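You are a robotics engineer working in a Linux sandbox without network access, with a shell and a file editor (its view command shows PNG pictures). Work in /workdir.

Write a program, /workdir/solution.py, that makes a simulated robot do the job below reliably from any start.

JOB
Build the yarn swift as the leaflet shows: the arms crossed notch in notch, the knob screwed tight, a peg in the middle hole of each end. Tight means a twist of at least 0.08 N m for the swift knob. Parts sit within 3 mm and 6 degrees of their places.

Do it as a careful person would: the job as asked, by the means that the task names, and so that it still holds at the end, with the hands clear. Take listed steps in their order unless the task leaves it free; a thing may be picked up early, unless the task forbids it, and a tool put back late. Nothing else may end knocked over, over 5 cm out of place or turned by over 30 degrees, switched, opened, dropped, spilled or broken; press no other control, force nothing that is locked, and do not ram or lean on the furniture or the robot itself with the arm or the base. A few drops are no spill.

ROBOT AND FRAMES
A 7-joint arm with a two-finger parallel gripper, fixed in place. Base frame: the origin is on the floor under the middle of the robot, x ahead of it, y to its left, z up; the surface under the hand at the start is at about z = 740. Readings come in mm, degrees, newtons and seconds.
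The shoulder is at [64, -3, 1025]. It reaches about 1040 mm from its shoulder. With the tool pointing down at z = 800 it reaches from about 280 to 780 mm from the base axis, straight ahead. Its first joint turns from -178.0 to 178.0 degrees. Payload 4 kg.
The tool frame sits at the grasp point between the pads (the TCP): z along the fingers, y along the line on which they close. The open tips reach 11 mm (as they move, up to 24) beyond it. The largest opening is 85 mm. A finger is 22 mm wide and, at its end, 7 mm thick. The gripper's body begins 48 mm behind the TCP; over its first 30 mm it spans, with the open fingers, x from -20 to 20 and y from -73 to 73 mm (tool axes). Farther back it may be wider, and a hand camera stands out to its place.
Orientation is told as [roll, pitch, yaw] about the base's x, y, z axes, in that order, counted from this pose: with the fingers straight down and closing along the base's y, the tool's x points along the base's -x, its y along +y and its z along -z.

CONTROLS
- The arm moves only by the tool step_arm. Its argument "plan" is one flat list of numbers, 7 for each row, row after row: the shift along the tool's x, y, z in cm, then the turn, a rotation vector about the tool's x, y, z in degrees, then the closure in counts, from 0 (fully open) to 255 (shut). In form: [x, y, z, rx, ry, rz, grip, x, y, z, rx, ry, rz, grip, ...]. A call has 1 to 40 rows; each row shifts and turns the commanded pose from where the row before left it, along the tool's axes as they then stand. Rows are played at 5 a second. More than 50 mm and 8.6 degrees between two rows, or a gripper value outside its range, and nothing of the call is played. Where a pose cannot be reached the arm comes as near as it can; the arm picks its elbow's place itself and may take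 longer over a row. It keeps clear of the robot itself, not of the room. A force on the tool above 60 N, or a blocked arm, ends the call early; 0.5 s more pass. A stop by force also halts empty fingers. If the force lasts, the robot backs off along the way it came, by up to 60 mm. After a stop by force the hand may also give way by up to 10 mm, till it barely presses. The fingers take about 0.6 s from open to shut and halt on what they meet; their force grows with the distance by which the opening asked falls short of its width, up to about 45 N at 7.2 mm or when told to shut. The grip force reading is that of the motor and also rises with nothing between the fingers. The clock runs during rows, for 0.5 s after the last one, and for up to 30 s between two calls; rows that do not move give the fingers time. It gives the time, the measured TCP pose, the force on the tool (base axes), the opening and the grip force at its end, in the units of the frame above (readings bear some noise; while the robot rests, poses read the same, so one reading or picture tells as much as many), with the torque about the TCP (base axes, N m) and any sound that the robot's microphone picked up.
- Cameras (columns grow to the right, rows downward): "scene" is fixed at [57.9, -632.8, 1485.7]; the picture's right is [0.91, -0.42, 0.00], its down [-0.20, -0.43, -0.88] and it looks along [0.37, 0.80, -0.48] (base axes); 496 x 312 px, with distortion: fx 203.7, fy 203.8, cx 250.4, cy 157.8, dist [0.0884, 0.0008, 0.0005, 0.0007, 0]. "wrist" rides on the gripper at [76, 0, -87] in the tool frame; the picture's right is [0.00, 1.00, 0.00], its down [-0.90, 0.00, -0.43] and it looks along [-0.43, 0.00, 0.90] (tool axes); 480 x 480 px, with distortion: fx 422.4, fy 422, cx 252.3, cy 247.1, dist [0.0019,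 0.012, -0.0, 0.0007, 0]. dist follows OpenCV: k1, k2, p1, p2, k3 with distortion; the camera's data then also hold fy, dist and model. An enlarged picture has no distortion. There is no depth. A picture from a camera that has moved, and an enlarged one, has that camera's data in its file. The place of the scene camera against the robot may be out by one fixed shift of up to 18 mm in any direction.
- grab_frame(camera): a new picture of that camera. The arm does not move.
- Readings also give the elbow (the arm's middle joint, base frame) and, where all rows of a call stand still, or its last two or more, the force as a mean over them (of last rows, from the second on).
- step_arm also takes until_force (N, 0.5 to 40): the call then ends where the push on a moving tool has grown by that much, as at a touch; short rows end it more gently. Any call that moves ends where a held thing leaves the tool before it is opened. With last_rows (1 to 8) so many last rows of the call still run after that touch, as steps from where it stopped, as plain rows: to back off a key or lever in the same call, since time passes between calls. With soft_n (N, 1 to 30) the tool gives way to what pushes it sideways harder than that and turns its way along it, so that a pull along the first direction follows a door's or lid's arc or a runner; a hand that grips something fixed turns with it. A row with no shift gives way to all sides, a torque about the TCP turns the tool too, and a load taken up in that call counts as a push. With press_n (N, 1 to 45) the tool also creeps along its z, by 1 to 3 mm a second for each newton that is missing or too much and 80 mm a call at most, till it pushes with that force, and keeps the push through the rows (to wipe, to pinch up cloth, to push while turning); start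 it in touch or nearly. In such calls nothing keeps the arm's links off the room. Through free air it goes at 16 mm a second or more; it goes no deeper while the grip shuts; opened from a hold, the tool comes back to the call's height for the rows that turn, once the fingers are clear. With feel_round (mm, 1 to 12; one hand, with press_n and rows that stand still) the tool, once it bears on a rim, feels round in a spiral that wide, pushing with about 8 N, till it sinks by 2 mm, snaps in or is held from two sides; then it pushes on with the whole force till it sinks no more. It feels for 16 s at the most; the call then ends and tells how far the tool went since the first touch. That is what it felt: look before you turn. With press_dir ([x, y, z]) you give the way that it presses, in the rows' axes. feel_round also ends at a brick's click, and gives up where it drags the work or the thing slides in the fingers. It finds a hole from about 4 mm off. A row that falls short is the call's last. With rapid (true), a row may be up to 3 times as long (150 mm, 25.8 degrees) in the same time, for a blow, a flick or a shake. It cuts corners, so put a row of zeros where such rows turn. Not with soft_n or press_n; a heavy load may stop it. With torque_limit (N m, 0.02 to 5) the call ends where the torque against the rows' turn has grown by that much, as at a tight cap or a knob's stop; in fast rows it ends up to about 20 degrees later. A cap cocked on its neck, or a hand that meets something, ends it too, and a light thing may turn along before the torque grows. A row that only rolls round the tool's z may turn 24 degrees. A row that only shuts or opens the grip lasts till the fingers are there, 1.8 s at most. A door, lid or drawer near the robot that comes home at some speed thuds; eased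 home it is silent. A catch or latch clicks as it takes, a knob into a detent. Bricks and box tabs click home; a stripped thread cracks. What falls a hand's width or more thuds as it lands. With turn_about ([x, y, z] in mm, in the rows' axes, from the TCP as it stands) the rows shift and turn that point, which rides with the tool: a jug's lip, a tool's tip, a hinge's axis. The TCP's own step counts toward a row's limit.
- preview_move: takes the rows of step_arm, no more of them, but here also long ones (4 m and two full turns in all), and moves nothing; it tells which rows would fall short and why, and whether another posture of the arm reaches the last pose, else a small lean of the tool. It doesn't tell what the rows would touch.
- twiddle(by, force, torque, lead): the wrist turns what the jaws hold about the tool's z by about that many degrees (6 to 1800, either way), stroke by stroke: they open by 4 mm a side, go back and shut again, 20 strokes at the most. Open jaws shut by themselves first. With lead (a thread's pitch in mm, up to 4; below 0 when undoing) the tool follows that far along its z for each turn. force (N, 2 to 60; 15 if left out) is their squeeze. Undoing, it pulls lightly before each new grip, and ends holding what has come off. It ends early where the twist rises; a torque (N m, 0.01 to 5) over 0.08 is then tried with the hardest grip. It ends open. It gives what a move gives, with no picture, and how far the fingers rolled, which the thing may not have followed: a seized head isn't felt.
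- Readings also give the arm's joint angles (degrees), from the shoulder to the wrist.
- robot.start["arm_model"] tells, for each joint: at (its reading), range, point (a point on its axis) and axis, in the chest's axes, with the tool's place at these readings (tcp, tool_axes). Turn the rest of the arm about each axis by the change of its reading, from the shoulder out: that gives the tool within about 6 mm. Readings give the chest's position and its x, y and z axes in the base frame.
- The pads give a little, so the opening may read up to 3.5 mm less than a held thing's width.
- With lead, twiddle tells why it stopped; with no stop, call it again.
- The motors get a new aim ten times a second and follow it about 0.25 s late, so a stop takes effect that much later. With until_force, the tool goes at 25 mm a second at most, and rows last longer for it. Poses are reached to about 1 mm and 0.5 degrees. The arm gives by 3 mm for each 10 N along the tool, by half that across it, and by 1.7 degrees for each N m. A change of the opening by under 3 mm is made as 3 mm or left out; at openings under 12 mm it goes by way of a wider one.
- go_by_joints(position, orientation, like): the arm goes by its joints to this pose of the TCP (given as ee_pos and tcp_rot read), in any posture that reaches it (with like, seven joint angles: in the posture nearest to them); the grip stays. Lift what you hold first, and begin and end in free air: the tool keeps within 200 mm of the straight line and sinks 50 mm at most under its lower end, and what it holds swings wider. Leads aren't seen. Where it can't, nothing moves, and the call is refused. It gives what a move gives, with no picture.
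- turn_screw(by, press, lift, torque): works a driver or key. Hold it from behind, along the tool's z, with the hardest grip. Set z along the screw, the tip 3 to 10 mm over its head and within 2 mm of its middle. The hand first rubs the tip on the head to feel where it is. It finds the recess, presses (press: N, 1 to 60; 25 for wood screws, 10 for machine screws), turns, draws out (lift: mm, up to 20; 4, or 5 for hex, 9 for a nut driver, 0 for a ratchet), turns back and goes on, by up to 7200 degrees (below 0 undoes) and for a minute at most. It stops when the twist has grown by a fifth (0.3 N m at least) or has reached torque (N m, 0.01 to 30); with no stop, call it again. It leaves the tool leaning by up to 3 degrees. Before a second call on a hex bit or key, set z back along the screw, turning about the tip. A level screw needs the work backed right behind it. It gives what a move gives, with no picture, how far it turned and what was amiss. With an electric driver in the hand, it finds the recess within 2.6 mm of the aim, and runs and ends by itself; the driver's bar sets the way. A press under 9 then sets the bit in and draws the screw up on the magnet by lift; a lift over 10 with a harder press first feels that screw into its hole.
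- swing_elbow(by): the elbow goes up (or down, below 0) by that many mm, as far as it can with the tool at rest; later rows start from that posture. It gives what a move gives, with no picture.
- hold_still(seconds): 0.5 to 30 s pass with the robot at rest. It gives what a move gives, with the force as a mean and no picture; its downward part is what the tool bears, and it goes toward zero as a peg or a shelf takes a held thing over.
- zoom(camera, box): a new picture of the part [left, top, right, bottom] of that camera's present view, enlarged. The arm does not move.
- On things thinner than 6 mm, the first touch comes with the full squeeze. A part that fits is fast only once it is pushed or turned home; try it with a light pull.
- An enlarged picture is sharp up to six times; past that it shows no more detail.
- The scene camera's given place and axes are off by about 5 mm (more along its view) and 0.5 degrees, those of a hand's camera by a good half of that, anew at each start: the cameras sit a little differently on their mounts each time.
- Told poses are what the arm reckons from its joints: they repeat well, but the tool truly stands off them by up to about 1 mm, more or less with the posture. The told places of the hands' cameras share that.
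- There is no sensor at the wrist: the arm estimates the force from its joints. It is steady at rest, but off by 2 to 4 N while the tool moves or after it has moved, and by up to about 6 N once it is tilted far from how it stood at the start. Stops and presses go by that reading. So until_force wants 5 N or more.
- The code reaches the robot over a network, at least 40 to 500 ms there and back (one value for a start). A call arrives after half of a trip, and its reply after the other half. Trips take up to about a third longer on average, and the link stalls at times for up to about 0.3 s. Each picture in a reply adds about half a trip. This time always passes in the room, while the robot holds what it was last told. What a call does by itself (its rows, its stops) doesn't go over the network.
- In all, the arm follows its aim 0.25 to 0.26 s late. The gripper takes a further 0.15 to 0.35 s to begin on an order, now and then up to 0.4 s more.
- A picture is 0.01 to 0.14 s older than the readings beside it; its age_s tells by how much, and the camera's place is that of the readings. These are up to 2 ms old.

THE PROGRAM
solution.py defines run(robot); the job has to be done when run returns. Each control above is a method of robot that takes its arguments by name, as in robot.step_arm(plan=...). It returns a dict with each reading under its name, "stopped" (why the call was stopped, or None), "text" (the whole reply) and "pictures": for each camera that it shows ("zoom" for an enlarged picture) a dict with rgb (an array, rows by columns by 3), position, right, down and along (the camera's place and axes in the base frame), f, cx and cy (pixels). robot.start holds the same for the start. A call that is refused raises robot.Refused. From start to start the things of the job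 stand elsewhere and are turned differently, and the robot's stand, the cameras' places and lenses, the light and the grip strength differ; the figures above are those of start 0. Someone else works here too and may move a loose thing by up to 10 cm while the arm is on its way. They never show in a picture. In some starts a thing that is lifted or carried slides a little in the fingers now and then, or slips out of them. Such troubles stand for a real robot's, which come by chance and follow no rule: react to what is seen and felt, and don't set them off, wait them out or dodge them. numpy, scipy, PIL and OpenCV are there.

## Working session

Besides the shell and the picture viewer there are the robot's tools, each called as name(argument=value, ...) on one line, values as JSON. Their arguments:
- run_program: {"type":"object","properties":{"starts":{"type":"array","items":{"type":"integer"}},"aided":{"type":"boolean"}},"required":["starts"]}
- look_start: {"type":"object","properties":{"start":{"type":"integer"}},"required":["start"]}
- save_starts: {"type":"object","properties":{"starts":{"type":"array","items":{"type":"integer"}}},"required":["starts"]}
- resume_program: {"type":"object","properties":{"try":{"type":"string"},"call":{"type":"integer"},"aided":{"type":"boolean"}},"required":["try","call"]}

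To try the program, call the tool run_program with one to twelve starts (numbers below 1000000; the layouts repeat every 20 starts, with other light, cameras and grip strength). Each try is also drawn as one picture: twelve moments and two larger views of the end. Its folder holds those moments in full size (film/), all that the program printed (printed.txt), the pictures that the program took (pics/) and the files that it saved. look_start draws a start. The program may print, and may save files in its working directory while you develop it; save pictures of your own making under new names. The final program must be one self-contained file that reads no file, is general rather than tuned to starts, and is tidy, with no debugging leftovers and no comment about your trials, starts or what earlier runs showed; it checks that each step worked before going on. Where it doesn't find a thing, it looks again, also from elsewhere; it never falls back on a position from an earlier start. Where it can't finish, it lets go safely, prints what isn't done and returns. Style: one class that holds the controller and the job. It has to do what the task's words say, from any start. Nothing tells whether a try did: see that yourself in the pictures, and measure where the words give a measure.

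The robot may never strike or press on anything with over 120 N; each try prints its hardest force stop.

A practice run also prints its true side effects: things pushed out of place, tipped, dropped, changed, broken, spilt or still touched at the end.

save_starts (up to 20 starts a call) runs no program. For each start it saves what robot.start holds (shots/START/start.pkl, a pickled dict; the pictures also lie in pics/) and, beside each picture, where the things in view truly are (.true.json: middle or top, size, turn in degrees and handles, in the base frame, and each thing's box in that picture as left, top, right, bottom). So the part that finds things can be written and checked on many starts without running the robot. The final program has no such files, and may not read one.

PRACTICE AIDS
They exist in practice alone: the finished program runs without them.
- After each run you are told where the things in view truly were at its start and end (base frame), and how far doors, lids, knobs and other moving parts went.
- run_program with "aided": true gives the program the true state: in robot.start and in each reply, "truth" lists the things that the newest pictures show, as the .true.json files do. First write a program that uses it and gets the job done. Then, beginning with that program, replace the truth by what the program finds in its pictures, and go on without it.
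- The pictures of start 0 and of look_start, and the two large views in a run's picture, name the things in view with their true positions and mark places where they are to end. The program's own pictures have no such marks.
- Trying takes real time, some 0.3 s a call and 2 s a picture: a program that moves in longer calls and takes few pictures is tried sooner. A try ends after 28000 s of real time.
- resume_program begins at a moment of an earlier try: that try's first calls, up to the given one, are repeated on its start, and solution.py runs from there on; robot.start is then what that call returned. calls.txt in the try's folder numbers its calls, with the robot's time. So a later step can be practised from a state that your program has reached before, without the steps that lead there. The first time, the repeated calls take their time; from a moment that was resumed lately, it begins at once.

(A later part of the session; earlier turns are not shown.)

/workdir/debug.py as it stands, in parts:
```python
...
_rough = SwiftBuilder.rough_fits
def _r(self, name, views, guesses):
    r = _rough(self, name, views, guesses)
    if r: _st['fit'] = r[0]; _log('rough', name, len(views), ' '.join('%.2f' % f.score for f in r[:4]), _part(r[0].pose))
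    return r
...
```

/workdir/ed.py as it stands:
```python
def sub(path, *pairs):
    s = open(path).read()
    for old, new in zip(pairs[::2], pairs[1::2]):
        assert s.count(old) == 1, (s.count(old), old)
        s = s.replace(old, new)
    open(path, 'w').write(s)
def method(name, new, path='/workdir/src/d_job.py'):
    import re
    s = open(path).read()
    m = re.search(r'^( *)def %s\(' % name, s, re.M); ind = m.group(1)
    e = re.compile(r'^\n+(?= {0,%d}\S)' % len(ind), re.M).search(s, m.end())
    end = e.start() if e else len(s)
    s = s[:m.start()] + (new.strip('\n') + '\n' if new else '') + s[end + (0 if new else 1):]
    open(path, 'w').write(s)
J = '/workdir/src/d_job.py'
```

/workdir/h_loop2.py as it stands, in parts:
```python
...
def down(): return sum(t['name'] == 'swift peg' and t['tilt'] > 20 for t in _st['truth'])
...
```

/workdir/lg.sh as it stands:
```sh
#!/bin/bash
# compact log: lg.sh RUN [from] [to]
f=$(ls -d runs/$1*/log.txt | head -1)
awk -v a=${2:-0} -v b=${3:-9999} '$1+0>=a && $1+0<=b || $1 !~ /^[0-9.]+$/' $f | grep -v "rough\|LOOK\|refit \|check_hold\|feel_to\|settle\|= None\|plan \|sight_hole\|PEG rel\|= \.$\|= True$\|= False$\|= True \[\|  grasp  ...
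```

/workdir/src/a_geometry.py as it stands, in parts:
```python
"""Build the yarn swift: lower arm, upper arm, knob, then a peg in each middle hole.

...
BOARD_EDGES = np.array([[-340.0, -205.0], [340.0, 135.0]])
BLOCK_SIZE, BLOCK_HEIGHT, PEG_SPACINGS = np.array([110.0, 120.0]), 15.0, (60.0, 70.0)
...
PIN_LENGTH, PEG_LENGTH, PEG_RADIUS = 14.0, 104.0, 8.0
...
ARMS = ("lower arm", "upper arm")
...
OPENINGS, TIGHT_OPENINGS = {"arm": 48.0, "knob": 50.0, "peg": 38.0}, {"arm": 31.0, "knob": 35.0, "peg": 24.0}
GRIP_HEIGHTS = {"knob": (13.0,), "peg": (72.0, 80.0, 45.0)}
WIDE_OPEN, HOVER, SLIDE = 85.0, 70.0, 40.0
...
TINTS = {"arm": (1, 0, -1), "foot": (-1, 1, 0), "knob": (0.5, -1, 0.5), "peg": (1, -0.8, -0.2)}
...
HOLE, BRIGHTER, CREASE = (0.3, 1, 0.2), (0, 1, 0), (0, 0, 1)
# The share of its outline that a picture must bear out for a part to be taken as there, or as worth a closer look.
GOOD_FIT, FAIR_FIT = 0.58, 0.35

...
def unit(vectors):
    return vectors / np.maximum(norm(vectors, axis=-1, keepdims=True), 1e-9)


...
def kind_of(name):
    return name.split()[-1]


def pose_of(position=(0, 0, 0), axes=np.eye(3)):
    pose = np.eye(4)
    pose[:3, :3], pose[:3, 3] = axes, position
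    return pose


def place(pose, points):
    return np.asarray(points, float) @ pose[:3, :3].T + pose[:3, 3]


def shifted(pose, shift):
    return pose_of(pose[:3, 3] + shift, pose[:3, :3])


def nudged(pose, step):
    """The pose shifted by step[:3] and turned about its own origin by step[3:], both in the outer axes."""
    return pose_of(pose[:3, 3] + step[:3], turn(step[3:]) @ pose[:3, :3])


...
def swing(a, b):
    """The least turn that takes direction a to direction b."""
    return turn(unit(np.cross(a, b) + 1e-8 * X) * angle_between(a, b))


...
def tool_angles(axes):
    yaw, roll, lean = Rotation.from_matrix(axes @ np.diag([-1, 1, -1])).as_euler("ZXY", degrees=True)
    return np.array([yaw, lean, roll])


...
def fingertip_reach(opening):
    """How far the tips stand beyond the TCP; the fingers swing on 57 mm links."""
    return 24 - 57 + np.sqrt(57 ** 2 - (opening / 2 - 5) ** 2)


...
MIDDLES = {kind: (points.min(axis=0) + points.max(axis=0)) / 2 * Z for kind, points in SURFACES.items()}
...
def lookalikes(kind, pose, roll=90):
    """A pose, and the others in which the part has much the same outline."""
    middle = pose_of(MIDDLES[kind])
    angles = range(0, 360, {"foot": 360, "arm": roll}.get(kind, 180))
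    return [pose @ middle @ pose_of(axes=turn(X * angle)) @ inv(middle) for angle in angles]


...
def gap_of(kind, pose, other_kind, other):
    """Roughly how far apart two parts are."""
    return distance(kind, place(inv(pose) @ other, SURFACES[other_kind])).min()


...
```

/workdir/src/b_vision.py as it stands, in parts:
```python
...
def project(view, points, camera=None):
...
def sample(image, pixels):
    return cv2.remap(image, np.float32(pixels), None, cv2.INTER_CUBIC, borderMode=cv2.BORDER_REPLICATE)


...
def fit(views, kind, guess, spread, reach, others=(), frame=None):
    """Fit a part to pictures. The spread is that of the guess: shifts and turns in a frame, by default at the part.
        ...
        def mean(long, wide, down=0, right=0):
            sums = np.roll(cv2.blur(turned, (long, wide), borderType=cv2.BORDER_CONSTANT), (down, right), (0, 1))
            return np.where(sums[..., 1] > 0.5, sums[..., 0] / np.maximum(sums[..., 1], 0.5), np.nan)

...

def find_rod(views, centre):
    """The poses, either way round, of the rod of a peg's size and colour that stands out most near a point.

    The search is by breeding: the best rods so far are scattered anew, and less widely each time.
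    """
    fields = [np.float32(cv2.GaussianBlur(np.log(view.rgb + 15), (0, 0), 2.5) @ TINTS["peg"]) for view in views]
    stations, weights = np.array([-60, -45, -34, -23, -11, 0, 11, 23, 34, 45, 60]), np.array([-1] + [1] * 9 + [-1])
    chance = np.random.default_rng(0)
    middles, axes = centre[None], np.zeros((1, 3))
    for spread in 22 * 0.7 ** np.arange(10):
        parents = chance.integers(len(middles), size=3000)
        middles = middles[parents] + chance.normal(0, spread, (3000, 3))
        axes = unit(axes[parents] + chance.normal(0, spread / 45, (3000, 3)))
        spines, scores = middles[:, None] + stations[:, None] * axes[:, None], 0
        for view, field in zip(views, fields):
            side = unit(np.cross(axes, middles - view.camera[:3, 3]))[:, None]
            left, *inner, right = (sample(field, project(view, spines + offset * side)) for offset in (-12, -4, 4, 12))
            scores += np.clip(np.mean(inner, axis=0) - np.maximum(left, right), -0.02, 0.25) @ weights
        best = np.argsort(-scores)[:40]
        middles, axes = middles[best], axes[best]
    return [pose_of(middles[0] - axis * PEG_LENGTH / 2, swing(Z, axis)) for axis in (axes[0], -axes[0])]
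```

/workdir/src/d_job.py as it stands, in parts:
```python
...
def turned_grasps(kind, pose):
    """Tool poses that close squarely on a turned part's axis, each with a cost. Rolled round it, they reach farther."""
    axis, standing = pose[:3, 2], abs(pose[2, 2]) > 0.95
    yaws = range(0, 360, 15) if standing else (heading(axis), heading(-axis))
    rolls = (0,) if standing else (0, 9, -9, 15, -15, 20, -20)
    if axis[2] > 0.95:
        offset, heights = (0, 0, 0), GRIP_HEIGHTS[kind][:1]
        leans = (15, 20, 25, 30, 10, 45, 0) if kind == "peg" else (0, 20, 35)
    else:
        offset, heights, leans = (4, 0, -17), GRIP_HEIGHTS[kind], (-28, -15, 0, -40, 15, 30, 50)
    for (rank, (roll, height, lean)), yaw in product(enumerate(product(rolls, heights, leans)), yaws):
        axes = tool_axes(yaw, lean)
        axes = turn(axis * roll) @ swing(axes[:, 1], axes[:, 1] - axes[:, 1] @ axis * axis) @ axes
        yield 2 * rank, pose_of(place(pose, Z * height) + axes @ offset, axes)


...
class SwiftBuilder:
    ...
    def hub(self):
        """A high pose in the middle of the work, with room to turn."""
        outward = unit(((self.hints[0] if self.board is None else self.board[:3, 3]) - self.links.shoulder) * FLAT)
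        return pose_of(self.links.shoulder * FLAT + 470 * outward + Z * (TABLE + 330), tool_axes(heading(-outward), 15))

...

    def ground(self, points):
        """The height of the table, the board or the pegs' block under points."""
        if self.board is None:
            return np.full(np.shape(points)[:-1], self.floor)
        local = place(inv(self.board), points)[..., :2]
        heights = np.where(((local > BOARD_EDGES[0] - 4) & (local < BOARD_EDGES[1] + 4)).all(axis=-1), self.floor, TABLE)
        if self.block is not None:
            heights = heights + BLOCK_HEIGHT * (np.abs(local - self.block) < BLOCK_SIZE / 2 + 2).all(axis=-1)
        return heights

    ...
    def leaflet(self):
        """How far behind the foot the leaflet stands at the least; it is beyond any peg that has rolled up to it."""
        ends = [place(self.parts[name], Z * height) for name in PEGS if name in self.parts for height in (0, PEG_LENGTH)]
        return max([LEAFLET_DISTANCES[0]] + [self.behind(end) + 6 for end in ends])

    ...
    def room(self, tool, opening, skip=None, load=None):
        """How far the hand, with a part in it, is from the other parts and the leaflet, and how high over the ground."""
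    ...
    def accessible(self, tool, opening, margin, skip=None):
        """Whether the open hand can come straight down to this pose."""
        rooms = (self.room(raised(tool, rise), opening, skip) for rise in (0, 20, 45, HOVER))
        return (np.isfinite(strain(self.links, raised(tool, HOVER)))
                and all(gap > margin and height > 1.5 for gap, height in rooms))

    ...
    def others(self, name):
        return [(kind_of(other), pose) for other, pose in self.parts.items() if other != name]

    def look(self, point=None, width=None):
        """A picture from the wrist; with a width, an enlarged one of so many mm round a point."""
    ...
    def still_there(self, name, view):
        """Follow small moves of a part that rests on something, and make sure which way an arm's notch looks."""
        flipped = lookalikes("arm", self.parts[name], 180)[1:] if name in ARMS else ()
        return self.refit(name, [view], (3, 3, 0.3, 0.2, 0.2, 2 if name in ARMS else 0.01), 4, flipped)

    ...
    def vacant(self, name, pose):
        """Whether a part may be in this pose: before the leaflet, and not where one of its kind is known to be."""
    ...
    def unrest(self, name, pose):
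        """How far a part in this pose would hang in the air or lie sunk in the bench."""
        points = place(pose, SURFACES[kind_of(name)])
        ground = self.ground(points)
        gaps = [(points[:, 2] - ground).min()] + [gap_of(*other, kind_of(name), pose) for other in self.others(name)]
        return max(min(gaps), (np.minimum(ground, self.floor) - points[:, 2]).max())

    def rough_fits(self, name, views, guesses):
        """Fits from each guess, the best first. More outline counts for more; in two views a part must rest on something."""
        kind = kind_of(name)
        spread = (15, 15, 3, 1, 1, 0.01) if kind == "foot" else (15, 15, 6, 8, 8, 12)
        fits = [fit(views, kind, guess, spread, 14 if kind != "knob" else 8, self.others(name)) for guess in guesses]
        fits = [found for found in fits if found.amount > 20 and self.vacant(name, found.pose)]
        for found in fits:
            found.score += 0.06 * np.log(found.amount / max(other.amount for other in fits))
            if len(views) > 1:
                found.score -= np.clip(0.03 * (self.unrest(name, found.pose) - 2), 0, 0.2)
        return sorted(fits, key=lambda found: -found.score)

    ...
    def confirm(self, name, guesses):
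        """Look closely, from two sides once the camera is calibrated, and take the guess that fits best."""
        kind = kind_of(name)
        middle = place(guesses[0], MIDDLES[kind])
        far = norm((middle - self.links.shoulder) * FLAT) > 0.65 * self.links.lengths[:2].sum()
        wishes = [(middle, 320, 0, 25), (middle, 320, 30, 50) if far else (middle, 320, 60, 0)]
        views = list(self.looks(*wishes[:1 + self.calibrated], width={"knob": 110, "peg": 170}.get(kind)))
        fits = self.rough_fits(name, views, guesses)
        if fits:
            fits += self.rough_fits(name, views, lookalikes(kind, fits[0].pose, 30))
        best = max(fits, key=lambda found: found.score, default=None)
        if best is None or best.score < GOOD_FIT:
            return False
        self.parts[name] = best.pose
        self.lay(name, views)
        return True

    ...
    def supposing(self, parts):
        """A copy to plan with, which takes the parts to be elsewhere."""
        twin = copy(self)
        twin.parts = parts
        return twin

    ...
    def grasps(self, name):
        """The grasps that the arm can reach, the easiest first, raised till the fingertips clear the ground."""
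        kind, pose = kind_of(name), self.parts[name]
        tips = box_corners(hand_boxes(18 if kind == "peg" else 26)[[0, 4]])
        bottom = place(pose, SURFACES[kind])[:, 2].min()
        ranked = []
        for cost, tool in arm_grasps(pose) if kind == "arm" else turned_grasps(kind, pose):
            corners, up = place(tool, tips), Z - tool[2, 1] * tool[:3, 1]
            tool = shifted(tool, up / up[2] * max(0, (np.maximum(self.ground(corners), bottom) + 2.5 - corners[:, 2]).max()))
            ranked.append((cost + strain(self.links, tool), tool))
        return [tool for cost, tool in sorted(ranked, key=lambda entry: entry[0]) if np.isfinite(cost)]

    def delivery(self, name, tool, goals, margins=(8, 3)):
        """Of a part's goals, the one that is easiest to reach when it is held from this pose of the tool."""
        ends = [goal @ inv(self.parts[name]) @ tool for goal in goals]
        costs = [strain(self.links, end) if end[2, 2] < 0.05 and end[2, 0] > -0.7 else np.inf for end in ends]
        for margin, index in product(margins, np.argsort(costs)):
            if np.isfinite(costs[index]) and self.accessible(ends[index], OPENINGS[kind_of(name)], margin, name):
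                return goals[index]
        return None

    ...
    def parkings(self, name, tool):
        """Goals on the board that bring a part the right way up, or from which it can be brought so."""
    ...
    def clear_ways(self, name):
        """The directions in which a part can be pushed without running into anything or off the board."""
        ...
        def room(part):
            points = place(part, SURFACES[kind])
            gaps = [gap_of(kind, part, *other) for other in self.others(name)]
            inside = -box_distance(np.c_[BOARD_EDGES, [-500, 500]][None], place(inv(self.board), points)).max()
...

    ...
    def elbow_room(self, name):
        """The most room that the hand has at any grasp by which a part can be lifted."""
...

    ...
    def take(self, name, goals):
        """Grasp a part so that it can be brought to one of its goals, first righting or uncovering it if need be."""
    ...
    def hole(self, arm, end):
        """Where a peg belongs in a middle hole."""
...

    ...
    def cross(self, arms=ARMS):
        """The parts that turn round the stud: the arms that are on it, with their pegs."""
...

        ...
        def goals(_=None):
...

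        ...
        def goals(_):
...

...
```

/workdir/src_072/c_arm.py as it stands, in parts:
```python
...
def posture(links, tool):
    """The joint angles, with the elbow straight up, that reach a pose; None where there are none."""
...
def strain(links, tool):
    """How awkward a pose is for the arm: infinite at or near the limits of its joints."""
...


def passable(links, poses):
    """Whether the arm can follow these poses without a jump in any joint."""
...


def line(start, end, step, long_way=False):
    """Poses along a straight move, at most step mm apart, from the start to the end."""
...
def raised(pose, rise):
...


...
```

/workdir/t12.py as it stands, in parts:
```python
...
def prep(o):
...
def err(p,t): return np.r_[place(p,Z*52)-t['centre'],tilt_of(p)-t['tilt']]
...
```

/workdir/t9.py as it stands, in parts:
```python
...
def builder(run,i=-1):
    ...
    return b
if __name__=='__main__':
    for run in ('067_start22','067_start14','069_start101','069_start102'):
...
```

```bash
cd /workdir; cat > t13.py <<'E'
exec(open('t12.py').read().split("if __name__")[0])
def climb(V,f,others):
    rng=np.random.default_rng(0); M=pose_of(MIDDLES['peg'])
    for k in range(N):
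        if f.score>0.8: break
        step=rng.normal(0,(2,2,2,4,4,4)); step[:3]+=rng.normal(0,9)*V[k%2].camera[:3,2]+rng.normal(0,4)*f.pose[:3,2]
        G=lookalikes('peg',nudged(f.pose@M,step)@inv(M))
        g=fit(V,'peg',G[k%3==2],(6,6,6,6,6,6),5,others)
        if g.score>f.score and g.amount>20: f=g
    return f
N=24; neg=[]; t0=time.time()
for k,o in enumerate(D):
    if o['truth'] is None and k%4: continue
    b,V=prep(o); G=find_rod(V,o['target']); T=o['truth']; O=b.others(o['name'])
    f=max([fit(V,'peg',g,(6,6,6,6,6,6),5,O) for g in G],key=lambda f:f.score); s0=f.score; t=time.time(); f=climb(V,f,O); t=time.time()-t
    if T is None:
        near=min([norm(place(f.pose,Z*52)-p['centre']) for p in o['views'][0]['truth']+o['views'][1]['truth'] if p['name']=='swift peg'],default=99)
        if b.vacant(o['name'],f.pose) and f.score>0.45: neg.append((round(f.score,2),k,round(near),round(b.unrest(o['name'],f.pose)),round(f.amount)))
        continue
    bad=not(norm(err(f.pose,T)[:3])<3.5 and abs(err(f.pose,T)[3])<5)
    if bad or s0<0.72: print(k,o['run'][2:],o['idx'],'tilt',T['tilt'],'fit',err(f.pose,T).round(),'%.2f>%.2f'%(s0,f.score),'n %.0f unrest %.0f %.1fs'%(f.amount,b.unrest(o['name'],f.pose),t),'BAD'*bad)
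print(sorted(neg)[::-1],time.time()-t0)
E
python t13.py
```

```text
Traceback (most recent call last):
  File "/workdir/t13.py", line 1, in <module>
    exec(open('t12.py').read().split("if __name__")[0])
    ~~~~^^^^^^^^^^^^^^^^^^^^^^^^^^^^^^^^^^^^^^^^^^^^^^^
  File "<string>", line 1
    exec(open('t9.py').read().split("
                                    ^
SyntaxError: unterminated string literal (detected at line 1)
```

```bash
cd /workdir; sed -i '1s/.*/exec(open("t12.py").read().rsplit("if __name__",1)[0])/' t13.py; python t13.py
```

```text
82 9_start101 575 tilt 136 fit [-0. -1. -0.  0.] 0.57>0.88 n 280 unrest 0 1.1s 
87 9_start101 587 tilt 136 fit [ 0. -1.  1.  0.] 0.61>0.83 n 286 unrest 0 0.6s 
98 9_start101 612 tilt 136 fit [-0. -1.  1.  0.] 0.59>0.91 n 282 unrest 0 1.1s 
103 9_start101 623 tilt 136 fit [-0. -0.  0.  0.] 0.57>0.91 n 279 unrest -0 0.9s 
129 9_start104 823 tilt 90 fit [ -2. -55.   1.   0.] 0.55>0.83 n 234 unrest 1 0.4s BAD
221 3_start1 187 tilt 90 fit [-11.   6.   1.   1.] 0.49>0.58 n 230 unrest 8 1.4s BAD
224 3_start1 229 tilt 90 fit [-0. -1.  1.  0.] 0.71>0.91 n 288 unrest 6 0.3s 
225 3_start1 234 tilt 90 fit [-10.   8.   0.  -4.] 0.57>0.62 n 301 unrest 3 1.5s BAD
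231 3_start15 45 tilt 42 fit [-0. -0.  0. -0.] 0.49>0.84 n 361 unrest 7 1.1s 
238 3_start15 61 tilt 42 fit [ 0. -0. -0. -0.] 0.49>0.86 n 354 unrest 7 0.5s 
275 3_start15 163 tilt 42 fit [ -4.   2. -14.  10.] 0.47>0.62 n 206 unrest 14 2.3s BAD
277 3_start15 173 tilt 90 fit [-1. -0. -0.  2.] 0.61>0.80 n 289 unrest 3 0.3s 
294 3_start2 80 tilt 90 fit [-1. -0. -0. -1.] 0.69>0.72 n 288 unrest 7 2.1s 
339 3_start2 196 tilt 90 fit [-11.  10.   1.  -9.] 0.53>0.53 n 325 unrest 6 2.1s BAD
340 3_start2 202 tilt 90 fit [-10.  10.  -2.  -6.] 0.45>0.50 n 308 unrest 6 2.4s BAD
342 3_start2 206 tilt 90 fit [-39.  60.  10.   3.] 0.46>0.56 n 240 unrest 6 2.4s BAD
348 3_start2 220 tilt 90 fit [-39.  60.  10.   3.] 0.57>0.58 n 236 unrest 6 2.4s BAD
350 3_start2 224 tilt 90 fit [-7.  6. -3. 40.] 0.34>0.50 n 251 unrest 34 1.7s BAD
353 3_start2 242 tilt 90 fit [-1.  1.  2.  1.] 0.44>0.79 n 282 unrest 0 2.7s 
354 3_start2 250 tilt 101 fit [-1. -0.  1.  2.] 0.34>0.80 n 281 unrest 0 1.3s 
355 3_start2 262 tilt 38 fit [-1.  0.  0.  1.] 0.48>0.75 n 365 unrest 5 1.8s 
357 3_start2 276 tilt 90 fit [-1.  0.  2.  1.] 0.60>0.84 n 208 unrest 3 0.8s 
[(np.float64(0.91), 76, 1, 1, 257), (np.float64(0.87), 324, 2, 7, 181), (np.float64(0.87), 132, 0, 0, 257), (np.float64(0.84), 264, 1, 7, 192), (np.float64(0.84), 64, 33, 9, 34), (np.float64(0.81), 104, 1, 0, 277), (np.float64(0.8), 96, 28, 10, 45), (np.float64(0.78), 312, 9, 30, 102), (np.float64(0.78), 136, 1, 0, 286), (np.float64(0.77), 112, 14, 2, 51), (np.float64(0.74), 160, 2, 0, 292), (np.float64(0.71), 116, 35, 8, 29), (np.float64(0.67), 244, 13, 19, 93), (np.float64(0.66), 156, 166, 23, 30), (np.float64(0.62), 252, 71, 68, 83), (np.float64(0.6), 344, 95, 39, 28), (np.float64(0.6), 140, 5, 13, 258), (np.float64(0.59), 296, 182, 25, 39), (np.float64(0.57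), 184, 99, -5, 120), (np.float64(0.5), 36, 162, 81, 96), (np.float64(0.49), 124, 29, 18, 109), (np.float64(0.48), 208, 12, 6, 161), (np.float64(0.48), 176, 113, 81, 162), (np.float64(0.48), 148, 355, 4, 243), (np.float64(0.47), 168, 237, 78, 55)] 229.21431398391724
```

```bash
cd /workdir; awk '$1+0>=1690 && $1+0<=1985' runs/073_start1/log.txt | grep -v "rough\|refit \|LOOK\|plan \|= None$\|  grasp \|tip first\|check_hold\|= False$\|= \.$" | sed 's/  */ /g' | cut -c1-150 | head -90
```

```text
1693.1 find first peg
1702.0 confirm first peg .
1714.5 = True sc 0.87 n 287 [610.06 487.37 748.85] ax [-43.47 37.33 -0. ] h -106.2 err [-0.4 -0.8 0.8] tilt 90 yaw 49.0
1714.5 = True sc 0.87 n 287 [610.06 487.37 748.85] ax [-43.47 37.33 -0. ] h -106.2 err [-0.4 -0.8 0.8] tilt 90 yaw 49.0
1726.2 = True sc 0.78 n 143 [610.09 488.19 748.91] ax [-43.47 37.33 0.02] h 144.5 err [-0.4 0.1 0.9] tilt 90 yaw 49.0
1726.2 settle <537.5 539.1 804.7|-40.7 -15.0 20.0>
1730.0 = None [ 0.01 -0.11 0.06 -0. -0.21 0.02] F [0.2, 0.5, 2.0]
1730.0 feel_to <537.5 539.1 778.7|-40.7 -15.0 20.0>
1732.1 = True [-0.29 0.09 -0.44 -0.07 -0.14 -0. ] F [-0.5, -0.1, 0.6]
1732.1 = True sc 0.77 n 177 [609.5 487.93 749.03] ax [-43.47 37.33 0.01] h 151.9 err [-1. -0.2 1. ] tilt 90 yaw 49.0
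1732.1 settle <536.9 538.9 772.8|-40.7 -15.0 20.0> .
1737.7 = None [ 0.01 0.25 0.16 0.01 -0.2 0.02] F [-0.1, 1.1, 1.9]
1739.0 = True
1739.0 lift
1739.0 feel_to <536.9 538.9 797.9|-40.6 -15.1 20.1>
1740.1 STOP stopped in row 3: the held thing left the tool None [536.7, 538.1, 782.3] [-0.4, 1.5, 0.6] 
1740.1 !! feel_to RuntimeError('the first peg slipped out of the fingers') 
1740.1 RES mishap the first peg slipped out of the fingers
1740.1 let_go
1741.6 unwind
1750.3 look_round
1760.1 = True sc 0.92 n 32 [515.11 317.23 749.44] ax [-0. -0. 57.3] h -0.0 err [ 0.1 -0.8 0.4] tilt 0 yaw -45.0
1760.1 find first peg
1767.7 confirm first peg .
1778.8 = True sc 0.89 n 286 [558.63 497.97 748.84] ax [ 47.45 -32.13 -0.01] h -138.9 err [-0.3 -0.2 0.8] tilt 90 yaw 57.0
1778.8 = True sc 0.89 n 286 [558.63 497.97 748.84] ax [ 47.45 -32.13 -0.01] h -138.9 err [-0.3 -0.2 0.8] tilt 90 yaw 57.0
1778.8 take first peg .
1778.8 park first peg
1793.5 = True sc 0.90 n 143 [558.43 498.99 748.85] ax [ 47.45 -32.13 -0.08] h 179.9 err [-0.5 0.8 0.8] tilt 90 yaw 57.0
1793.5 settle <584.2 477.3 803.0|-34.1 -27.9 9.0>
1795.8 = None [-0.01 -0.18 0.16 -0.19 -0.15 0.03] F [-2.1, 1.0, 1.1]
1795.8 feel_to <584.2 477.3 777.0|-34.1 -27.9 9.0>
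1797.9 = True [-0.11 0.02 1.46 -0.13 -0.21 -0.03] F [-0.6, 0.9, 4.8]
1797.9 = True sc 0.87 n 153 [558.1 498.59 748.78] ax [ 47.45 -32.13 -0.22] h 160.1 err [-0.8 0.4 0.6] tilt 90 yaw 57.0
1797.9 settle <583.9 476.9 770.9|-34.1 -27.8 9.0> .
1802.0 STOP stopped in row 4: the force on the tool passed its limit at 60 N (the readings are from after the stop) None [583.5, 473.8, 770.2] [-1.6, 
1805.0 = None [ 0.28 0.25 -0.09 -0.08 -0.16 -0.23] F [-0.9, 1.3, 1.2]
1806.3 = True
1806.3 lift
1806.3 feel_to <584.1 476.9 795.8|-34.2 -27.9 9.0>
1808.5 = True [-0.57 0.36 0.45 0.02 -0.16 -0.09] F [1.4, 0.5, 0.6]
1808.5 in hand [39.83 -0.47 3.56] [-50.2 1.37 27.6 ] sc 0.71 w 16.4 err [-0.8 0.5 1.1] tilt 90 yaw 59.0
1808.5 put_down
1815.4 in hand [39.6 -0.63 4.27] [-50.29 1.49 27.42] sc 0.74 w 16.4 err [-0.2 0.6 0.8] tilt 90 yaw -3.0
1815.4 feel_to <357.2 393.6 784.0|-94.3 -28.4 8.9> 3 6
1819.0 = True [ 0.06 -0.64 -0.5 -0.11 0.01 -0.11] F [-0.4, 0.4, 0.2]
1819.0 settle <357.2 393.6 781.0|-94.3 -28.4 8.9>
1820.1 = None [ 0.16 -0.24 0.2 -0.11 0.01 -0.11] F [-1.6, 0.9, 1.8]
1820.1 release 30
1827.8 = True sc 0.80 n 144 [363.7 426.51 758.41] ax [ -3.32 -57.2 -0.45] h 68.3 err [0.7 0.6 1. ] tilt 90 yaw -2.0
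1827.8 find first peg
1832.5 confirm first peg .
1845.8 = True sc 0.84 n 284 [614.21 493.87 748.84] ax [-47.84 31.54 -0. ] h -118.8 err [-0.2 -0.5 0.8] tilt 90 yaw 56.0
1845.8 = True sc 0.84 n 284 [614.21 493.87 748.84] ax [-47.84 31.54 -0. ] h -118.8 err [-0.2 -0.5 0.8] tilt 90 yaw 56.0
1845.8 = True
1845.8 park first peg
1861.2 = True sc 0.81 n 174 [614.1 495.34 748.92] ax [-47.84 31.54 -0. ] h -117.1 err [-0.3 1. 0.9] tilt 90 yaw 56.0
1861.2 settle <542.4 538.4 803.1|-33.4 -28.0 9.0>
1865.0 = None [-0.05 0.22 0.06 0.03 0.14 0.33] F [-0.8, 2.3, 1.6]
1865.0 feel_to <542.4 538.4 777.1|-33.4 -28.0 9.0>
1867.1 = True [ 0.65 -0.28 -0.04 -0.04 0.19 0.28] F [-0.3, 0.7, 1.0]
1867.1 = True sc 0.80 n 175 [613.39 494.99 748.92] ax [-47.83 31.55 -0.04] h -71.9 err [-1. 0.6 0.9] tilt 90 yaw 56.0
1867.1 settle <541.7 538.0 771.1|-33.4 -28.0 9.0> .
1869.8 = None [ 0.18 0.17 0.11 0.2 -0.21 -0.19] F [-0.9, 0.8, 1.2]
1871.0 = True
1871.0 lift
1871.0 feel_to <541.8 538.1 796.1|-33.5 -28.1 9.1>
1873.2 = True [-0.48 0.39 -0.04 -0.03 0.25 -0.1 ] F [-0.5, -0.7, -1.0]
1873.2 in hand [-64.08 -0.74 60.02] [ 50.85 0.73 -26.4 ] sc 0.69 w 16.0 err [-0.5 0.4 0.9] tilt 90 yaw 56.0
1873.2 put_down
1880.0 in hand [-64.51 -0.67 60.03] [ 50.99 0.69 -26.14] sc 0.89 w 16.0 err [ 0. -0.6 0.3] tilt 90 yaw -4.0
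1880.0 feel_to <390.1 375.3 785.2|-93.7 -27.3 9.1> 3 6
1883.6 = True [-0.07 -0.39 0.17 0.15 -0.23 0.17] F [-1.7, -0.6, 0.7]
1883.6 settle <390.1 375.3 782.2|-93.7 -27.3 9.1>
1886.2 = None [ 0.33 -0.39 -0.13 -0.09 0.25 0.14] F [1.6, 0.5, -1.6]
1886.2 release 30
1893.9 = True sc 0.86 n 174 [387.67 290.64 757.91] ax [ 4.88 57.09 -0.63] h -68.8 err [ 0.1 -0.6 0.3] tilt 90 yaw -5.0
1893.9 find first peg
1898.8 confirm first peg .
1910.2 = True sc 0.92 n 286 [387.35 290.43 758.29] ax [ 4.91 57.09 -0.01] h -10.9 err [-0.2 -0.8 1.3] tilt 90 yaw -5.0
1910.2 = True sc 0.92 n 286 [387.35 290.43 758.29] ax [ 4.91 57.09 -0.01] h -10.9 err [-0.2 -0.8 1.3] tilt 90 yaw -5.0
1910.2 = True
1910.2 park first peg
1926.1 = True sc 0.80 n 167 [388.25 290.98 758.17] ax [ 4.91 57.09 -0.02] h -15.2 err [ 0.7 -0.2 1.2] tilt 90 yaw -5.0
1926.1 feel_to <396.3 343.8 786.1|-94.9 -15.0 -9.0>
1930.0 = True [-0.07 0.24 -0.46 0.02 0.08 -0.11] F [-0.6, 0.2, 1.7]
1930.0 = True sc 0.82 n 169 [388.08 291.38 758.01] ax [ 4.91 57.09 -0.06] h -31.5 err [0.5 0.2 1. ] tilt 90 yaw -5.0
1930.0 settle <396.1 344.2 779.9|-94.9 -15.0 -9.0> .
1932.8 = None [ 0.1 -0.07 -0.06 0.06 0.08 -0.11] F [-1.3, 0.7, 2.8]
1934.3 = True
```

```bash
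cd /workdir; awk '$1+0>=733 && $1+0<=790' runs/073_start2/log.txt | grep -v "rough\|refit \|LOOK\|plan \|= None$\|  grasp \|tip \|check_hold\|= False$\|= \.$" | sed 's/  */ /g' | cut -c1-150 | head -30; echo; ./lg.sh 073_start2 1471 1966 130 | grep -v "tip \|park \|= False sc" | head -50
```

```text
 733.6 = True sc 0.75 n 286 [596.16 573.97 748.03] ax [-53.9 19.35 2.07] h 163.1 err [-0.8 -0.5 1.9] tilt 90 yaw 70.0
 733.6 RES dropped [ -74. 189. -0. -168. 144. 4.] r 766 [-121. 167. -0.]/90 leaf [759.0, 563.0, 873.0] -42.0
 733.6 take third peg .
 733.6 park third peg
 748.0 = True sc 0.70 n 171 [595.36 574.52 748.05] ax [-53.9 19.35 2.08] h 163.1 err [-1.6 0.1 1.9] tilt 90 yaw 70.0
 748.0 feel_to <518.3 597.4 785.0|-20.1 -15.0 9.0>
 752.1 = True [ 0.65 0.25 -0.1 -0.23 -0.04 -0.08] F [0.6, -1.2, 0.1]
 752.1 = True sc 0.68 n 172 [594. 574.65 747.98] ax [-53.9 19.35 2. ] h 163.2 err [-2.9 0.2 1.8] tilt 90 yaw 70.0
 752.1 settle <517.0 597.6 778.8|-20.1 -15.0 9.0> .
 756.7 = None [ 0.15 -0.1 -0.42 0.12 -0.21 -0.08] F [-0.4, 0.2, 0.6]
 767.5 find third peg
 778.1 confirm third peg .

1471.6 = True sc 0.78 n 290 [556.47 593.08 748.84] [-38.39 42.54 -0.01] h34.6 err [-1.4 -0.3 0.8] tilt 90 yaw 43.0
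1471.6 = True sc 0.78 n 290 [556.47 593.08 748.84] [-38.39 42.54 -0.01] h34.6 err [-1.4 -0.3 0.8] tilt 90 yaw 43.0
1471.6 RES dropped [-115. 174. 1. -219. 179. 1.] r 782 [-117. 161. -0.]/90 [-167. 178. -0.]/90 leaf [759.0, 563.0, 873.0] -42.0
1471.6 roll_peg fourth peg
1482.8 = True sc 0.84 n 134 [556.8 592.84 748.72] [-38.39 42.54 -0.07] h-6.1 err [-1. -0.6 0.7] tilt 90 yaw 43.0
1487.5 = True sc 0.80 n 121 [557.09 592.86 748.4 ] [-38.39 42.54 -0.25] h-34.5 err [-0.8 -0.5 0.2] tilt 90 yaw 43.0
1498.5 find fourth peg
1627.4 = True sc 0.88 n 231 [551.05 588.73 748.84] [-38.86 42.11 -0.01] h34.8 err [-1.2 -0.1 0.8] tilt 90 yaw -139.0
1627.4 = True sc 0.88 n 231 [551.05 588.73 748.84] [-38.86 42.11 -0.01] h34.8 err [-1.2 -0.1 0.8] tilt 90 yaw -139.0
1642.6 = True sc 0.83 n 130 [551.07 588.14 748.76] [-38.86 42.11 -0.11] h-16.9 err [-1.2 -0.6 0.7] tilt 90 yaw -139.0
1647.3 = True sc 0.74 n 143 [551.38 588.28 748.66] [-38.86 42.11 -0.14] h-21.5 err [-0.9 -0.5 0.5] tilt 90 yaw -139.0
1655.5 in hand [67.63 0.38 4.97] [-54.97 -0.19 16.18] sc 0.89 w 15.9 err [-0.7 -0.1 0.6] tilt 90 yaw -139.0
1655.5 put_down
1665.0 in hand [67.6 0.51 6.32] [-55.15 -0.08 15.56] sc 0.85 w 15.9 err [-0.9 0.1 0.4] tilt 89 yaw -74.0
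1671.5 release 30
1679.6 = True sc 0.84 n 148 [589.47 275.3 757.33] [-56.05 -11.88 -0.47] h32.3 err [-1.4 0.5 -0.1] tilt 90 yaw -79.0
1679.6 find fourth peg
1698.5 = True sc 0.81 n 283 [588.87 550.74 748.84] [-49.11 29.52 -0. ] h-118.3 err [-0.7 0.5 0.8] tilt 90 yaw -122.0
1698.5 = True sc 0.81 n 283 [588.87 550.74 748.84] [-49.11 29.52 -0. ] h-118.3 err [-0.7 0.5 0.8] tilt 90 yaw -122.0
1710.3 = True sc 0.75 n 174 [588.04 551.26 748.69] [-49.11 29.52 0.02] h-135.8 err [-1.5 1. 0.7] tilt 90 yaw -122.0
1714.4 = True sc 0.68 n 184 [587.42 550.97 748.48] [-49.11 29.52 -0.01] h-115.1 err [-2.1 0.8 0.5] tilt 90 yaw -122.0
1725.1 find fourth peg
1746.5 = True sc 0.71 n 283 [589.89 551.55 748.84] [-49.07 29.59 -0.01] h-117.8 err [-0.6 -0.6 0.8] tilt 90 yaw -125.0
1746.5 = True sc 0.71 n 283 [589.89 551.55 748.84] [-49.07 29.59 -0.01] h-117.8 err [-0.6 -0.6 0.8] tilt 90 yaw -125.0
1755.8 = True sc 0.80 n 174 [588.8 552.3 748.73] [-49.07 29.59 0.01] h-126.9 err [-1.7 0.2 0.7] tilt 90 yaw -125.0
1759.9 = True sc 0.68 n 182 [587.57 552.91 748.64] [-49.07 29.59 -0.08] h-87.7 err [-3. 0.8 0.6] tilt 90 yaw -125.0
1769.4 find fourth peg
1790.8 = True sc 0.76 n 283 [599.8 569.32 748.85] [-49.28 29.24 0.01] h-127.4 err [-0.9 0.9 0.9] tilt 90 yaw 59.0
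1790.8 = True sc 0.76 n 283 [599.8 569.32 748.85] [-49.28 29.24 0.01] h-127.4 err [-0.9 0.9 0.9] tilt 90 yaw 59.0
1801.9 = True sc 0.79 n 176 [599.07 569.19 748.84] [-49.28 29.24 0.04] h-156.9 err [-1.7 0.7 0.9] tilt 90 yaw 59.0
1809.8 = True sc 0.77 n 179 [598.82 569.21 748.66] [-49.28 29.24 -0.02] h-104.5 err [-1.9 0.7 0.6] tilt 90 yaw 59.0
1816.5 in hand [-62.81 -0.36 62.09] [ 50.54 0.43 -27. ] sc 0.69 w 15.6 err [-0.7 0.2 0.2] tilt 90 yaw 59.0
1816.5 put_down
1840.5 in hand [-63.66 -0.31 62.3 ] [ 50.74 0.39 -26.62] sc 0.72 w 15.6 err [-1.2 0.9 0.4] tilt 90 yaw 179.0
1847.0 release 30
1855.5 find fourth peg
1874.9 = True sc 0.80 n 282 [577.42 281.75 780.05] [ -4.65 -55.42 -13.79] h87.7 err [-0.8 -0.5 1.5] tilt 101 yaw 166.0
1898.7 = True sc 0.65 n 169 [578.16 282.79 780.02] [ -4.66 -55.42 -13.78] h87.8 err [-0.1 0.5 1.5] tilt 101 yaw 166.0
1902.9 = True sc 0.69 n 176 [578.18 283.73 780.12] [ -4.66 -55.44 -13.71] h87.8 err [-0. 1.4 1.7] tilt 101 yaw 166.0
1909.4 in hand [-72.31 0.07 38.86] [ 55.01 -0.01 -16.02] sc 0.51 w 15.9 err [ 0.1 2.1 -0.4] tilt 101 yaw 166.0
1909.4 put_down
1930.9 in hand [-72.51 0.04 39.31] [ 55.02 0.06 -16.01] sc 0.61 w 15.9 err [-0.4 1. -0. ] tilt 0 yaw 64.0
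1935.5 = False [-0.15 -0.39 13.45 0.22 0.08 0.14] F [-0.1, 0.9, 2.1]
1935.5 release 30
1943.3 = True sc 0.81 n 186 [538.48 264.25 764.93] [-0.76 0.14 57.29] h114.4 err [-1.2 1.4 -0.1] tilt 1 yaw 64.0
1949.8 = True sc 0.82 n 161 [538.35 263.49 764.97] [-0.66 -0.09 57.3 ] h114.4 err [-1.2 0.4 -0. ] tilt 1 yaw 64.0
1953.9 = True sc 0.88 n 163 [538.19 263.69 764.94] [-0.56 -0.36 57.3 ] h114.4 err [-1.3 0.4 -0.1] tilt 1 yaw 64.0
1965.4 in hand [-17.98 0.02 70.15] [ 14.18 -0.05 -55.52] sc 0.77 w 16.4 err [-1.4 -0.6 -0.5] tilt 1 yaw 64.0
1965.4 RES held 2 after 494 [106. -70. 9.]/90 leaf [759.0, 563.0, 873.0] -42.0
 self.set_opening(OPENINGS["arm"])
```

```bash
cd /workdir; awk '$1+0>=1200 && $1+0<=1295' runs/073_start15/log.txt | grep "LOOK\|!!\|in hand\|put_down\|release\|park\|roll" | tail -8 | cut -c1-150; cat > /tmp/s.py <<'E'
exec(open('t9.py').read().split("if __name__")[0])
import re
i=[int(re.search(r'LOOK (\d+)',l).group(1)) for l in open('runs/073_start15/log.txt') if 'LOOK' in l and float(l.split()[0])<=1290.7][-1]
b=builder('073_start15',i); n=b.held; print(n,b.leaflet(),place(inv(b.board),b.tool[:3,3]),tool_angles(b.tool[:3,:3]),posture(b.links,b.tool))
g=b.delivery(n,b.tool,b.parkings(n,b.tool)); G=raised(g@inv(b.in_hand),35); print(place(inv(b.board),G[:3,3]),tool_angles(G[:3,:3]))
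for goal in (G,b.hub()):
  for h in range(0,330,36):
    s=raised(b.tool,h); e=raised(goal,max(0,s[2,3]-goal[2,3])); L=line(s,e,16)
    print(h,[passable(b.links,line(s,e,16,lw)) for lw in (0,1)],posture(b.links,s) is not None,np.array([b.room(t,b.opening,n,b.in_hand) for t in L]).min(axis=0))
E
python /tmp/s.py
```

```text
1281.3     LOOK 175 <440.1 462.1 845.5|-125.4 0.2 -0.2> 
1284.9     LOOK 176 <439.4 463.0 781.6|-125.4 -0.1 0.2> 
1290.6     LOOK 177 <440.4 462.8 800.2|-125.4 -0.5 -0.1> 
1290.6       in hand [-76.64   0.91  18.61] [57.3  -0.48 -0.17] sc 0.78 w 16.5 err [-0.6 -0.7 -0. ] tilt 90 yaw 143.0
1290.6    put_down
1290.6    !! put_down RuntimeError('there is no clear way') 
1290.6   put_down
1290.6   !! put_down RuntimeError('there is no clear way') 
third peg 188.0 [-155.5   99.8   50.9] [-125.4   -0.5   -0.1] [50.6 53.   0.  69.3 -0.1 58.2  4.1]
[107.8 -87.3 111.6] [-125.2   89.6   -0.1]
0 [False, False] True [-7.8 12.6]
36 [False, False] True [-8.1 26.8]
72 [False, False] True [-4.3 43.8]
108 [False, False] True [17.6 79.8]
144 [False, False] True [ 45.2 115.8]
180 [False, False] True [100.  151.8]
216 [False, False] True [100.  187.8]
252 [np.True_, False] True [100.  223.8]
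288 [np.True_, False] True [100.  259.8]
324 [np.True_, False] True [100.  295.8]
0 [np.True_, False] True [-0.4 24.5]
36 [np.True_, False] True [10.9 60.5]
72 [np.True_, False] True [44.1 96.5]
108 [np.True_, False] True [ 87.4 132.5]
144 [np.True_, False] True [100.  168.5]
180 [np.True_, False] True [100.  204.5]
216 [np.True_, False] True [100.  240.5]
252 [np.True_, False] True [100.  276.5]
288 [np.True_, False] True [100.  297.4]
324 [np.True_, False] True [100.  333.4]
```

```bash
cd /workdir; cat > /tmp/e.py <<'E'
from ed import *
A='/workdir/src/a_geometry.py'; B='/workdir/src/b_vision.py'
s=open(B).read(); s=s[:s.index('def find_rod')]+'''def find_rod(views, centre, others):
    """The pose of the rod of a peg's size and colour that stands out most near a point, the known pegs aside.

    The search is by breeding: the best rods so far are scattered anew, and less widely each time.
    """
    fields = [np.float32(cv2.GaussianBlur(np.log(view.rgb + 15), (0, 0), 2.5) @ TINTS["peg"]) for view in views]
    for (view, field), pose in product(zip(views, fields), [pose for kind, pose in others if kind == "peg"]):
        ends = np.int32(project(view, place(pose, [Z * 6, Z * (PEG_LENGTH - 6)]))).tolist()
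        cv2.line(field, *ends, float(np.median(field)), int(19 * view.focal[0] / norm(centre - view.camera[:3, 3])))
    stations, weights = np.array([-60, *np.linspace(-45, 45, 9), 60]), np.array([-1] + [1] * 9 + [-1])
    chance, middles, axes = np.random.default_rng(0), centre[None], np.zeros((1, 3))
    for spread in 22 * 0.7 ** np.arange(10):
        parents = chance.integers(len(middles), size=3000)
        middles = middles[parents] + chance.normal(0, spread, (3000, 3))
        axes = unit(axes[parents] + chance.normal(0, spread / 45, (3000, 3)))
        spines, scores = middles[:, None] + stations[:, None] * axes[:, None], 0
        for view, field in zip(views, fields):
            side = unit(np.cross(axes, middles - view.camera[:3, 3]))[:, None]
            left, *inner, right = (sample(field, project(view, spines + offset * side)) for offset in (-12, -4, 4, 12))
            scores += np.clip(np.mean(inner, axis=0) - np.maximum(left, right), -0.02, 0.25) @ weights
        best = np.argsort(-scores)[:40]
        middles, axes = middles[best], axes[best]
    return pose_of(middles[0] - axes[0] * PEG_LENGTH / 2, swing(Z, axes[0]))


def find_tumbled_peg(views, centre, others):
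    """The pose of a peg that lies or leans anyhow near a point: the best of many fits, each begun near the best so far."""
    chance, middle = np.random.default_rng(0), pose_of(MIDDLES["peg"])
    pose, score = find_rod(views, centre, others), 0
    for attempt in range(30):
        step = chance.normal(0, (2, 2, 2, 4, 4, 4))
        step[:3] += chance.normal(0, 9) * views[attempt % 2].camera[:3, 2] + chance.normal(0, 4) * pose[:3, 2]
        guess = lookalikes("peg", nudged(pose @ middle, step * (attempt > 1)) @ inv(middle))[attempt % 3 == 1]
        found = fit(views, "peg", guess, np.full(6, 6), 5, others)
        if found.score > score and found.amount > 140:
            pose, score = found.pose, found.score
        if score > SURE_FIT:
            break
    return pose
'''; open(B,'w').write(s)
sub(A,'''taken as there, or as worth a closer look.
GOOD_FIT, FAIR_FIT = 0.58, 0.35''','''worth a closer look, there, or beyond doubt.
FAIR_FIT, GOOD_FIT, SURE_FIT = 0.35, 0.58, 0.8''','(72.0, 80.0, 45.0)','(72.0, 80.0, 58.0, 45.0, 32.0)')
sub(J,'(0, 9, -9, 15, -15, 20, -20)','(0, 9, -9, 16, -16)',
'(3, 3, 0.3, 0.2, 0.2, 2 if name in ARMS else 0.01), 4, flipped','(3, 3, 0.3, 0.2, 0.2, 2), 4, flipped',
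'''    def ground(self, points):
        """The height of the table, the board or the pegs' block under points."""''','''    def ground(self, points, margin=4):
        """The height of the table, the board or the pegs' block under points, or within a margin round them."""''',
'(local > BOARD_EDGES[0] - 4) & (local < BOARD_EDGES[1] + 4)','(local > BOARD_EDGES[0] - margin) & (local < BOARD_EDGES[1] + margin)',
'BLOCK_SIZE / 2 + 2','(BLOCK_SIZE + margin) / 2',
'''        ground = self.ground(points)
        gaps = [(points[:, 2] - ground).min()] + [gap_of(*other, kind_of(name), pose) for other in self.others(name)]
        return max(min(gaps), (np.minimum(ground, self.floor) - points[:, 2]).max())
''','''        gaps = [gap_of(*other, kind_of(name), pose) for other in self.others(name)]
        sunk = np.minimum(self.ground(points, -4), self.floor) - points[:, 2]
        return max(min([(points[:, 2] - self.ground(points)).min()] + gaps), sunk.max())
''',
'def rough_fits(self, name, views, guesses):','def rough_fits(self, name, views, guesses, reach=14):',
'''        fits = [fit(views, kind, guess, spread, 14 if kind != "knob" else 8, self.others(name)) for guess in guesses]
''','''        fits = [fit(views, kind, guess, spread, 8 if kind == "knob" else reach, self.others(name)) for guess in guesses]
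''',
'''        best = max(fits, key=lambda found: found.score, default=None)
        if best is None or best.score < GOOD_FIT:
''','''        if kind == "peg" and len(views) > 1 and all(found.score < SURE_FIT for found in fits):
            fits += self.rough_fits(name, views, [find_tumbled_peg(views, middle, self.others(name))], 2)
        best = max(fits, key=lambda found: found.score, default=None)
        if best is None or best.score < GOOD_FIT + 0.06 * (kind == "peg"):
''',
'''            ranked.append((cost + strain(self.links, tool), tool))
''','''            lowest = place(tool, [(x, 0, fingertip_reach(0)) for x in (-11, 11)])[:, 2].min()
            if kind != "peg" or abs(pose[2, 2]) > 0.2 or lowest < place(pose, MIDDLES[kind])[2] - 1.2:
                ranked.append((cost + strain(self.links, tool), tool))
''',
'''raised till the fingertips clear the ground."""''','''raised till the fingertips clear the ground.

        The tips must still reach under the widest part of a lying peg, or they squeeze it out.
        """''',
'''            if np.isfinite(costs[index]) and self.accessible(ends[index], OPENINGS[kind_of(name)], margin, name):
                return goals[index]
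''','''            end = ends[index]
            if np.isfinite(costs[index]) and self.accessible(end, OPENINGS[kind_of(name)], margin, name):
                # A hand that lies nearly level may meet a limit of the wrist on its way down.
                if end[2, 2] < -0.6 or passable(self.links, line(end, raised(end, self.hub()[2, 3] - end[2, 3]), 16)):
                    return goals[index]
''')
sub('/workdir/debug.py','''def _r(self, name, views, guesses):
    r = _rough(self, name, views, guesses)''','''def _r(self, name, views, guesses, *a):
    r = _rough(self, name, views, guesses, *a)''')
E
PYTHONPATH=. python /tmp/e.py; ./build.sh h_none.py; python /tmp/s.py | head -3; python t10.py
cat > t13.py <<'E'
exec(open("t12.py").read().rsplit("if __name__",1)[0])
neg=[]; pos=[]
for k,o in enumerate(D):
    if o['truth'] is None and k%6: continue
    b,V=prep(o); T=o['truth']; n=o['name']
    F=b.rough_fits(n,V,[find_tumbled_peg(V,o['target'],b.others(n))],2)
    if T is None:
        if F and F[0].score>0.55: neg.append('%d:%.2f/%d'%(k,F[0].score,min([norm(place(F[0].pose,Z*52)-p['centre']) for p in o['views'][0]['truth']+o['views'][1]['truth'] if p['name']=='swift peg'],default=99)))
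        continue
    if not F: print(k,'none'); continue
    f=F[0]; bad=not(norm(err(f.pose,T)[:3])<3.5 and abs(err(f.pose,T)[3])<5)
    if bad: print(k,o['run'][2:],o['idx'],'tilt',T['tilt'],'fit',err(f.pose,T).round(),'%.2f'%f.score,'BAD')
    else: pos.append(f.score)
print(np.sort(pos).round(2).tolist()); print(neg)
E
python t13.py
```

```text
third peg 188.0 [-155.5   99.8   50.9] [-125.4   -0.5   -0.1] [50.6 53.   0.  69.3 -0.1 58.2  4.1]
[161.1 -83.6 111.6] [-95.2  89.6  -0.1]
0 [np.True_, False] True [-7.5 12.6]
067_start14
   first peg y 123 0.2s (array([144.9,  15. ,   0. ]), 38.0, array([65. ,  0. , 37.7]), 'goal tilt 90')
   second peg y -121 0.1s (array([110.7,  50. ,  -9. ]), 38.0, array([42.8,  0. , 82.2]), 'goal tilt 0')
   third peg y 111 0.2s (array([-12.9, -28. ,   0. ]), 38.0, array([-64.4,   0. ,  56.8]), 'goal tilt 90')
069_start101
   second peg y 174 2.7s (array([126.1,  -0. , -16. ]), 24.0, array([-76. ,   0. ,  22.1]), 'goal tilt 90')
   fourth peg y 34 5.0s None
      roll None
069_start102
   third peg y 186 0.8s None
      roll (array([-131.1,   22. ,    0. ]), array([-17.7, -20.3,  -5.2]))
   third peg y 172 1.8s None
      roll (array([-131.1,   22. ,    0. ]), array([-11.6, -13.2,  -3.4]))
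   third peg y 163 1.2s (array([-41.1, -15. ,   9. ]), 24.0, array([-71.8,  -0. ,  42.2]), 'goal tilt 90')
129 9_start104 823 tilt 90 fit [ -2. -55.   1.  -0.] 0.82 BAD
221 3_start1 187 tilt 90 fit [-21.  66.   3.   2.] 0.80 BAD
225 3_start1 234 tilt 90 fit [-10.   8.  -0.  -3.] 0.60 BAD
231 3_start15 45 tilt 42 fit [-3.  1. -3. -4.] 0.59 BAD
339 3_start2 196 tilt 90 fit [-2.  0.  4.  9.] 0.62 BAD
340 3_start2 202 tilt 90 fit [-9.  8.  1.  1.] 0.54 BAD
342 3_start2 206 tilt 90 fit [-39.  60.  10.   3.] 0.44 BAD
348 3_start2 220 tilt 90 fit [-39.  60.  10.   3.] 0.45 BAD
350 3_start2 224 tilt 90 fit [-11.  11.   6.  20.] 0.27 BAD
[0.7, 0.7, 0.75, 0.75, 0.75, 0.76, 0.78, 0.79, 0.8, 0.8, 0.8, 0.8, 0.81, 0.81, 0.83, 0.83, 0.83, 0.83, 0.84, 0.84, 0.84, 0.84, 0.84, 0.86, 0.86, 0.86, 0.87, 0.87, 0.87, 0.87, 0.87, 0.88, 0.88, 0.88, 0.88, 0.89, 0.89, 0.89, 0.9, 0.9, 0.9, 0.9, 0.9, 0.91, 0.91, 0.91, 0.92, 0.92, 0.92, 0.92, 0.92, 0.93, 0.93]
['132:0.88/0', '162:0.85/1', '234:0.85/0', '264:0.85/0', '324:0.87/1']
```

```bash
cd /workdir; cat > /tmp/e.py <<'E'
from ed import *
B='/workdir/src/b_vision.py'
sub(B,'for attempt in range(30):','for attempt in range(60):','        if score > SURE_FIT:\n','        if score > SURE_FIT or score < FAIR_FIT + attempt / 300 and attempt > 10:\n')
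E
PYTHONPATH=. python /tmp/e.py
cat > t14.py <<'E'
exec(open('t9.py').read().split("if __name__")[0])
class Stop(Exception): pass
def probe(b,n):
    def stop(*a,**k): raise Stop(traceback.extract_stack()[-2].name+' < '+traceback.extract_stack()[-3].name)
    b.set_opening=b.travel=stop; t=time.time()
    try: b.take(n,lambda tool:[b.hole('upper arm',1)])
    except (Stop,LookupError) as e: return repr(e)+' %.1fs'%(time.time()-t)
import traceback
if __name__=='__main__':
    b=builder('069_start101'); n='fourth peg'
    print(probe(b,n)); print([np.round(inv(b.board)[:3,:3]@w,1) for w in b.clear_ways(n)], b.elbow_room(n))
    for w in b.clear_ways(n): print(b.supposing({**b.parts,n:shifted(b.parts[n],40*w)}).elbow_room(n))
E
python t14.py
```

```text
LookupError("the fourth peg is out of the hand's reach") 71.8s
[array([0.9, 0.5, 0. ]), array([0.3, 1. , 0. ])] 1.1723481681782744
12.57027035479162
22.75058234364314
```

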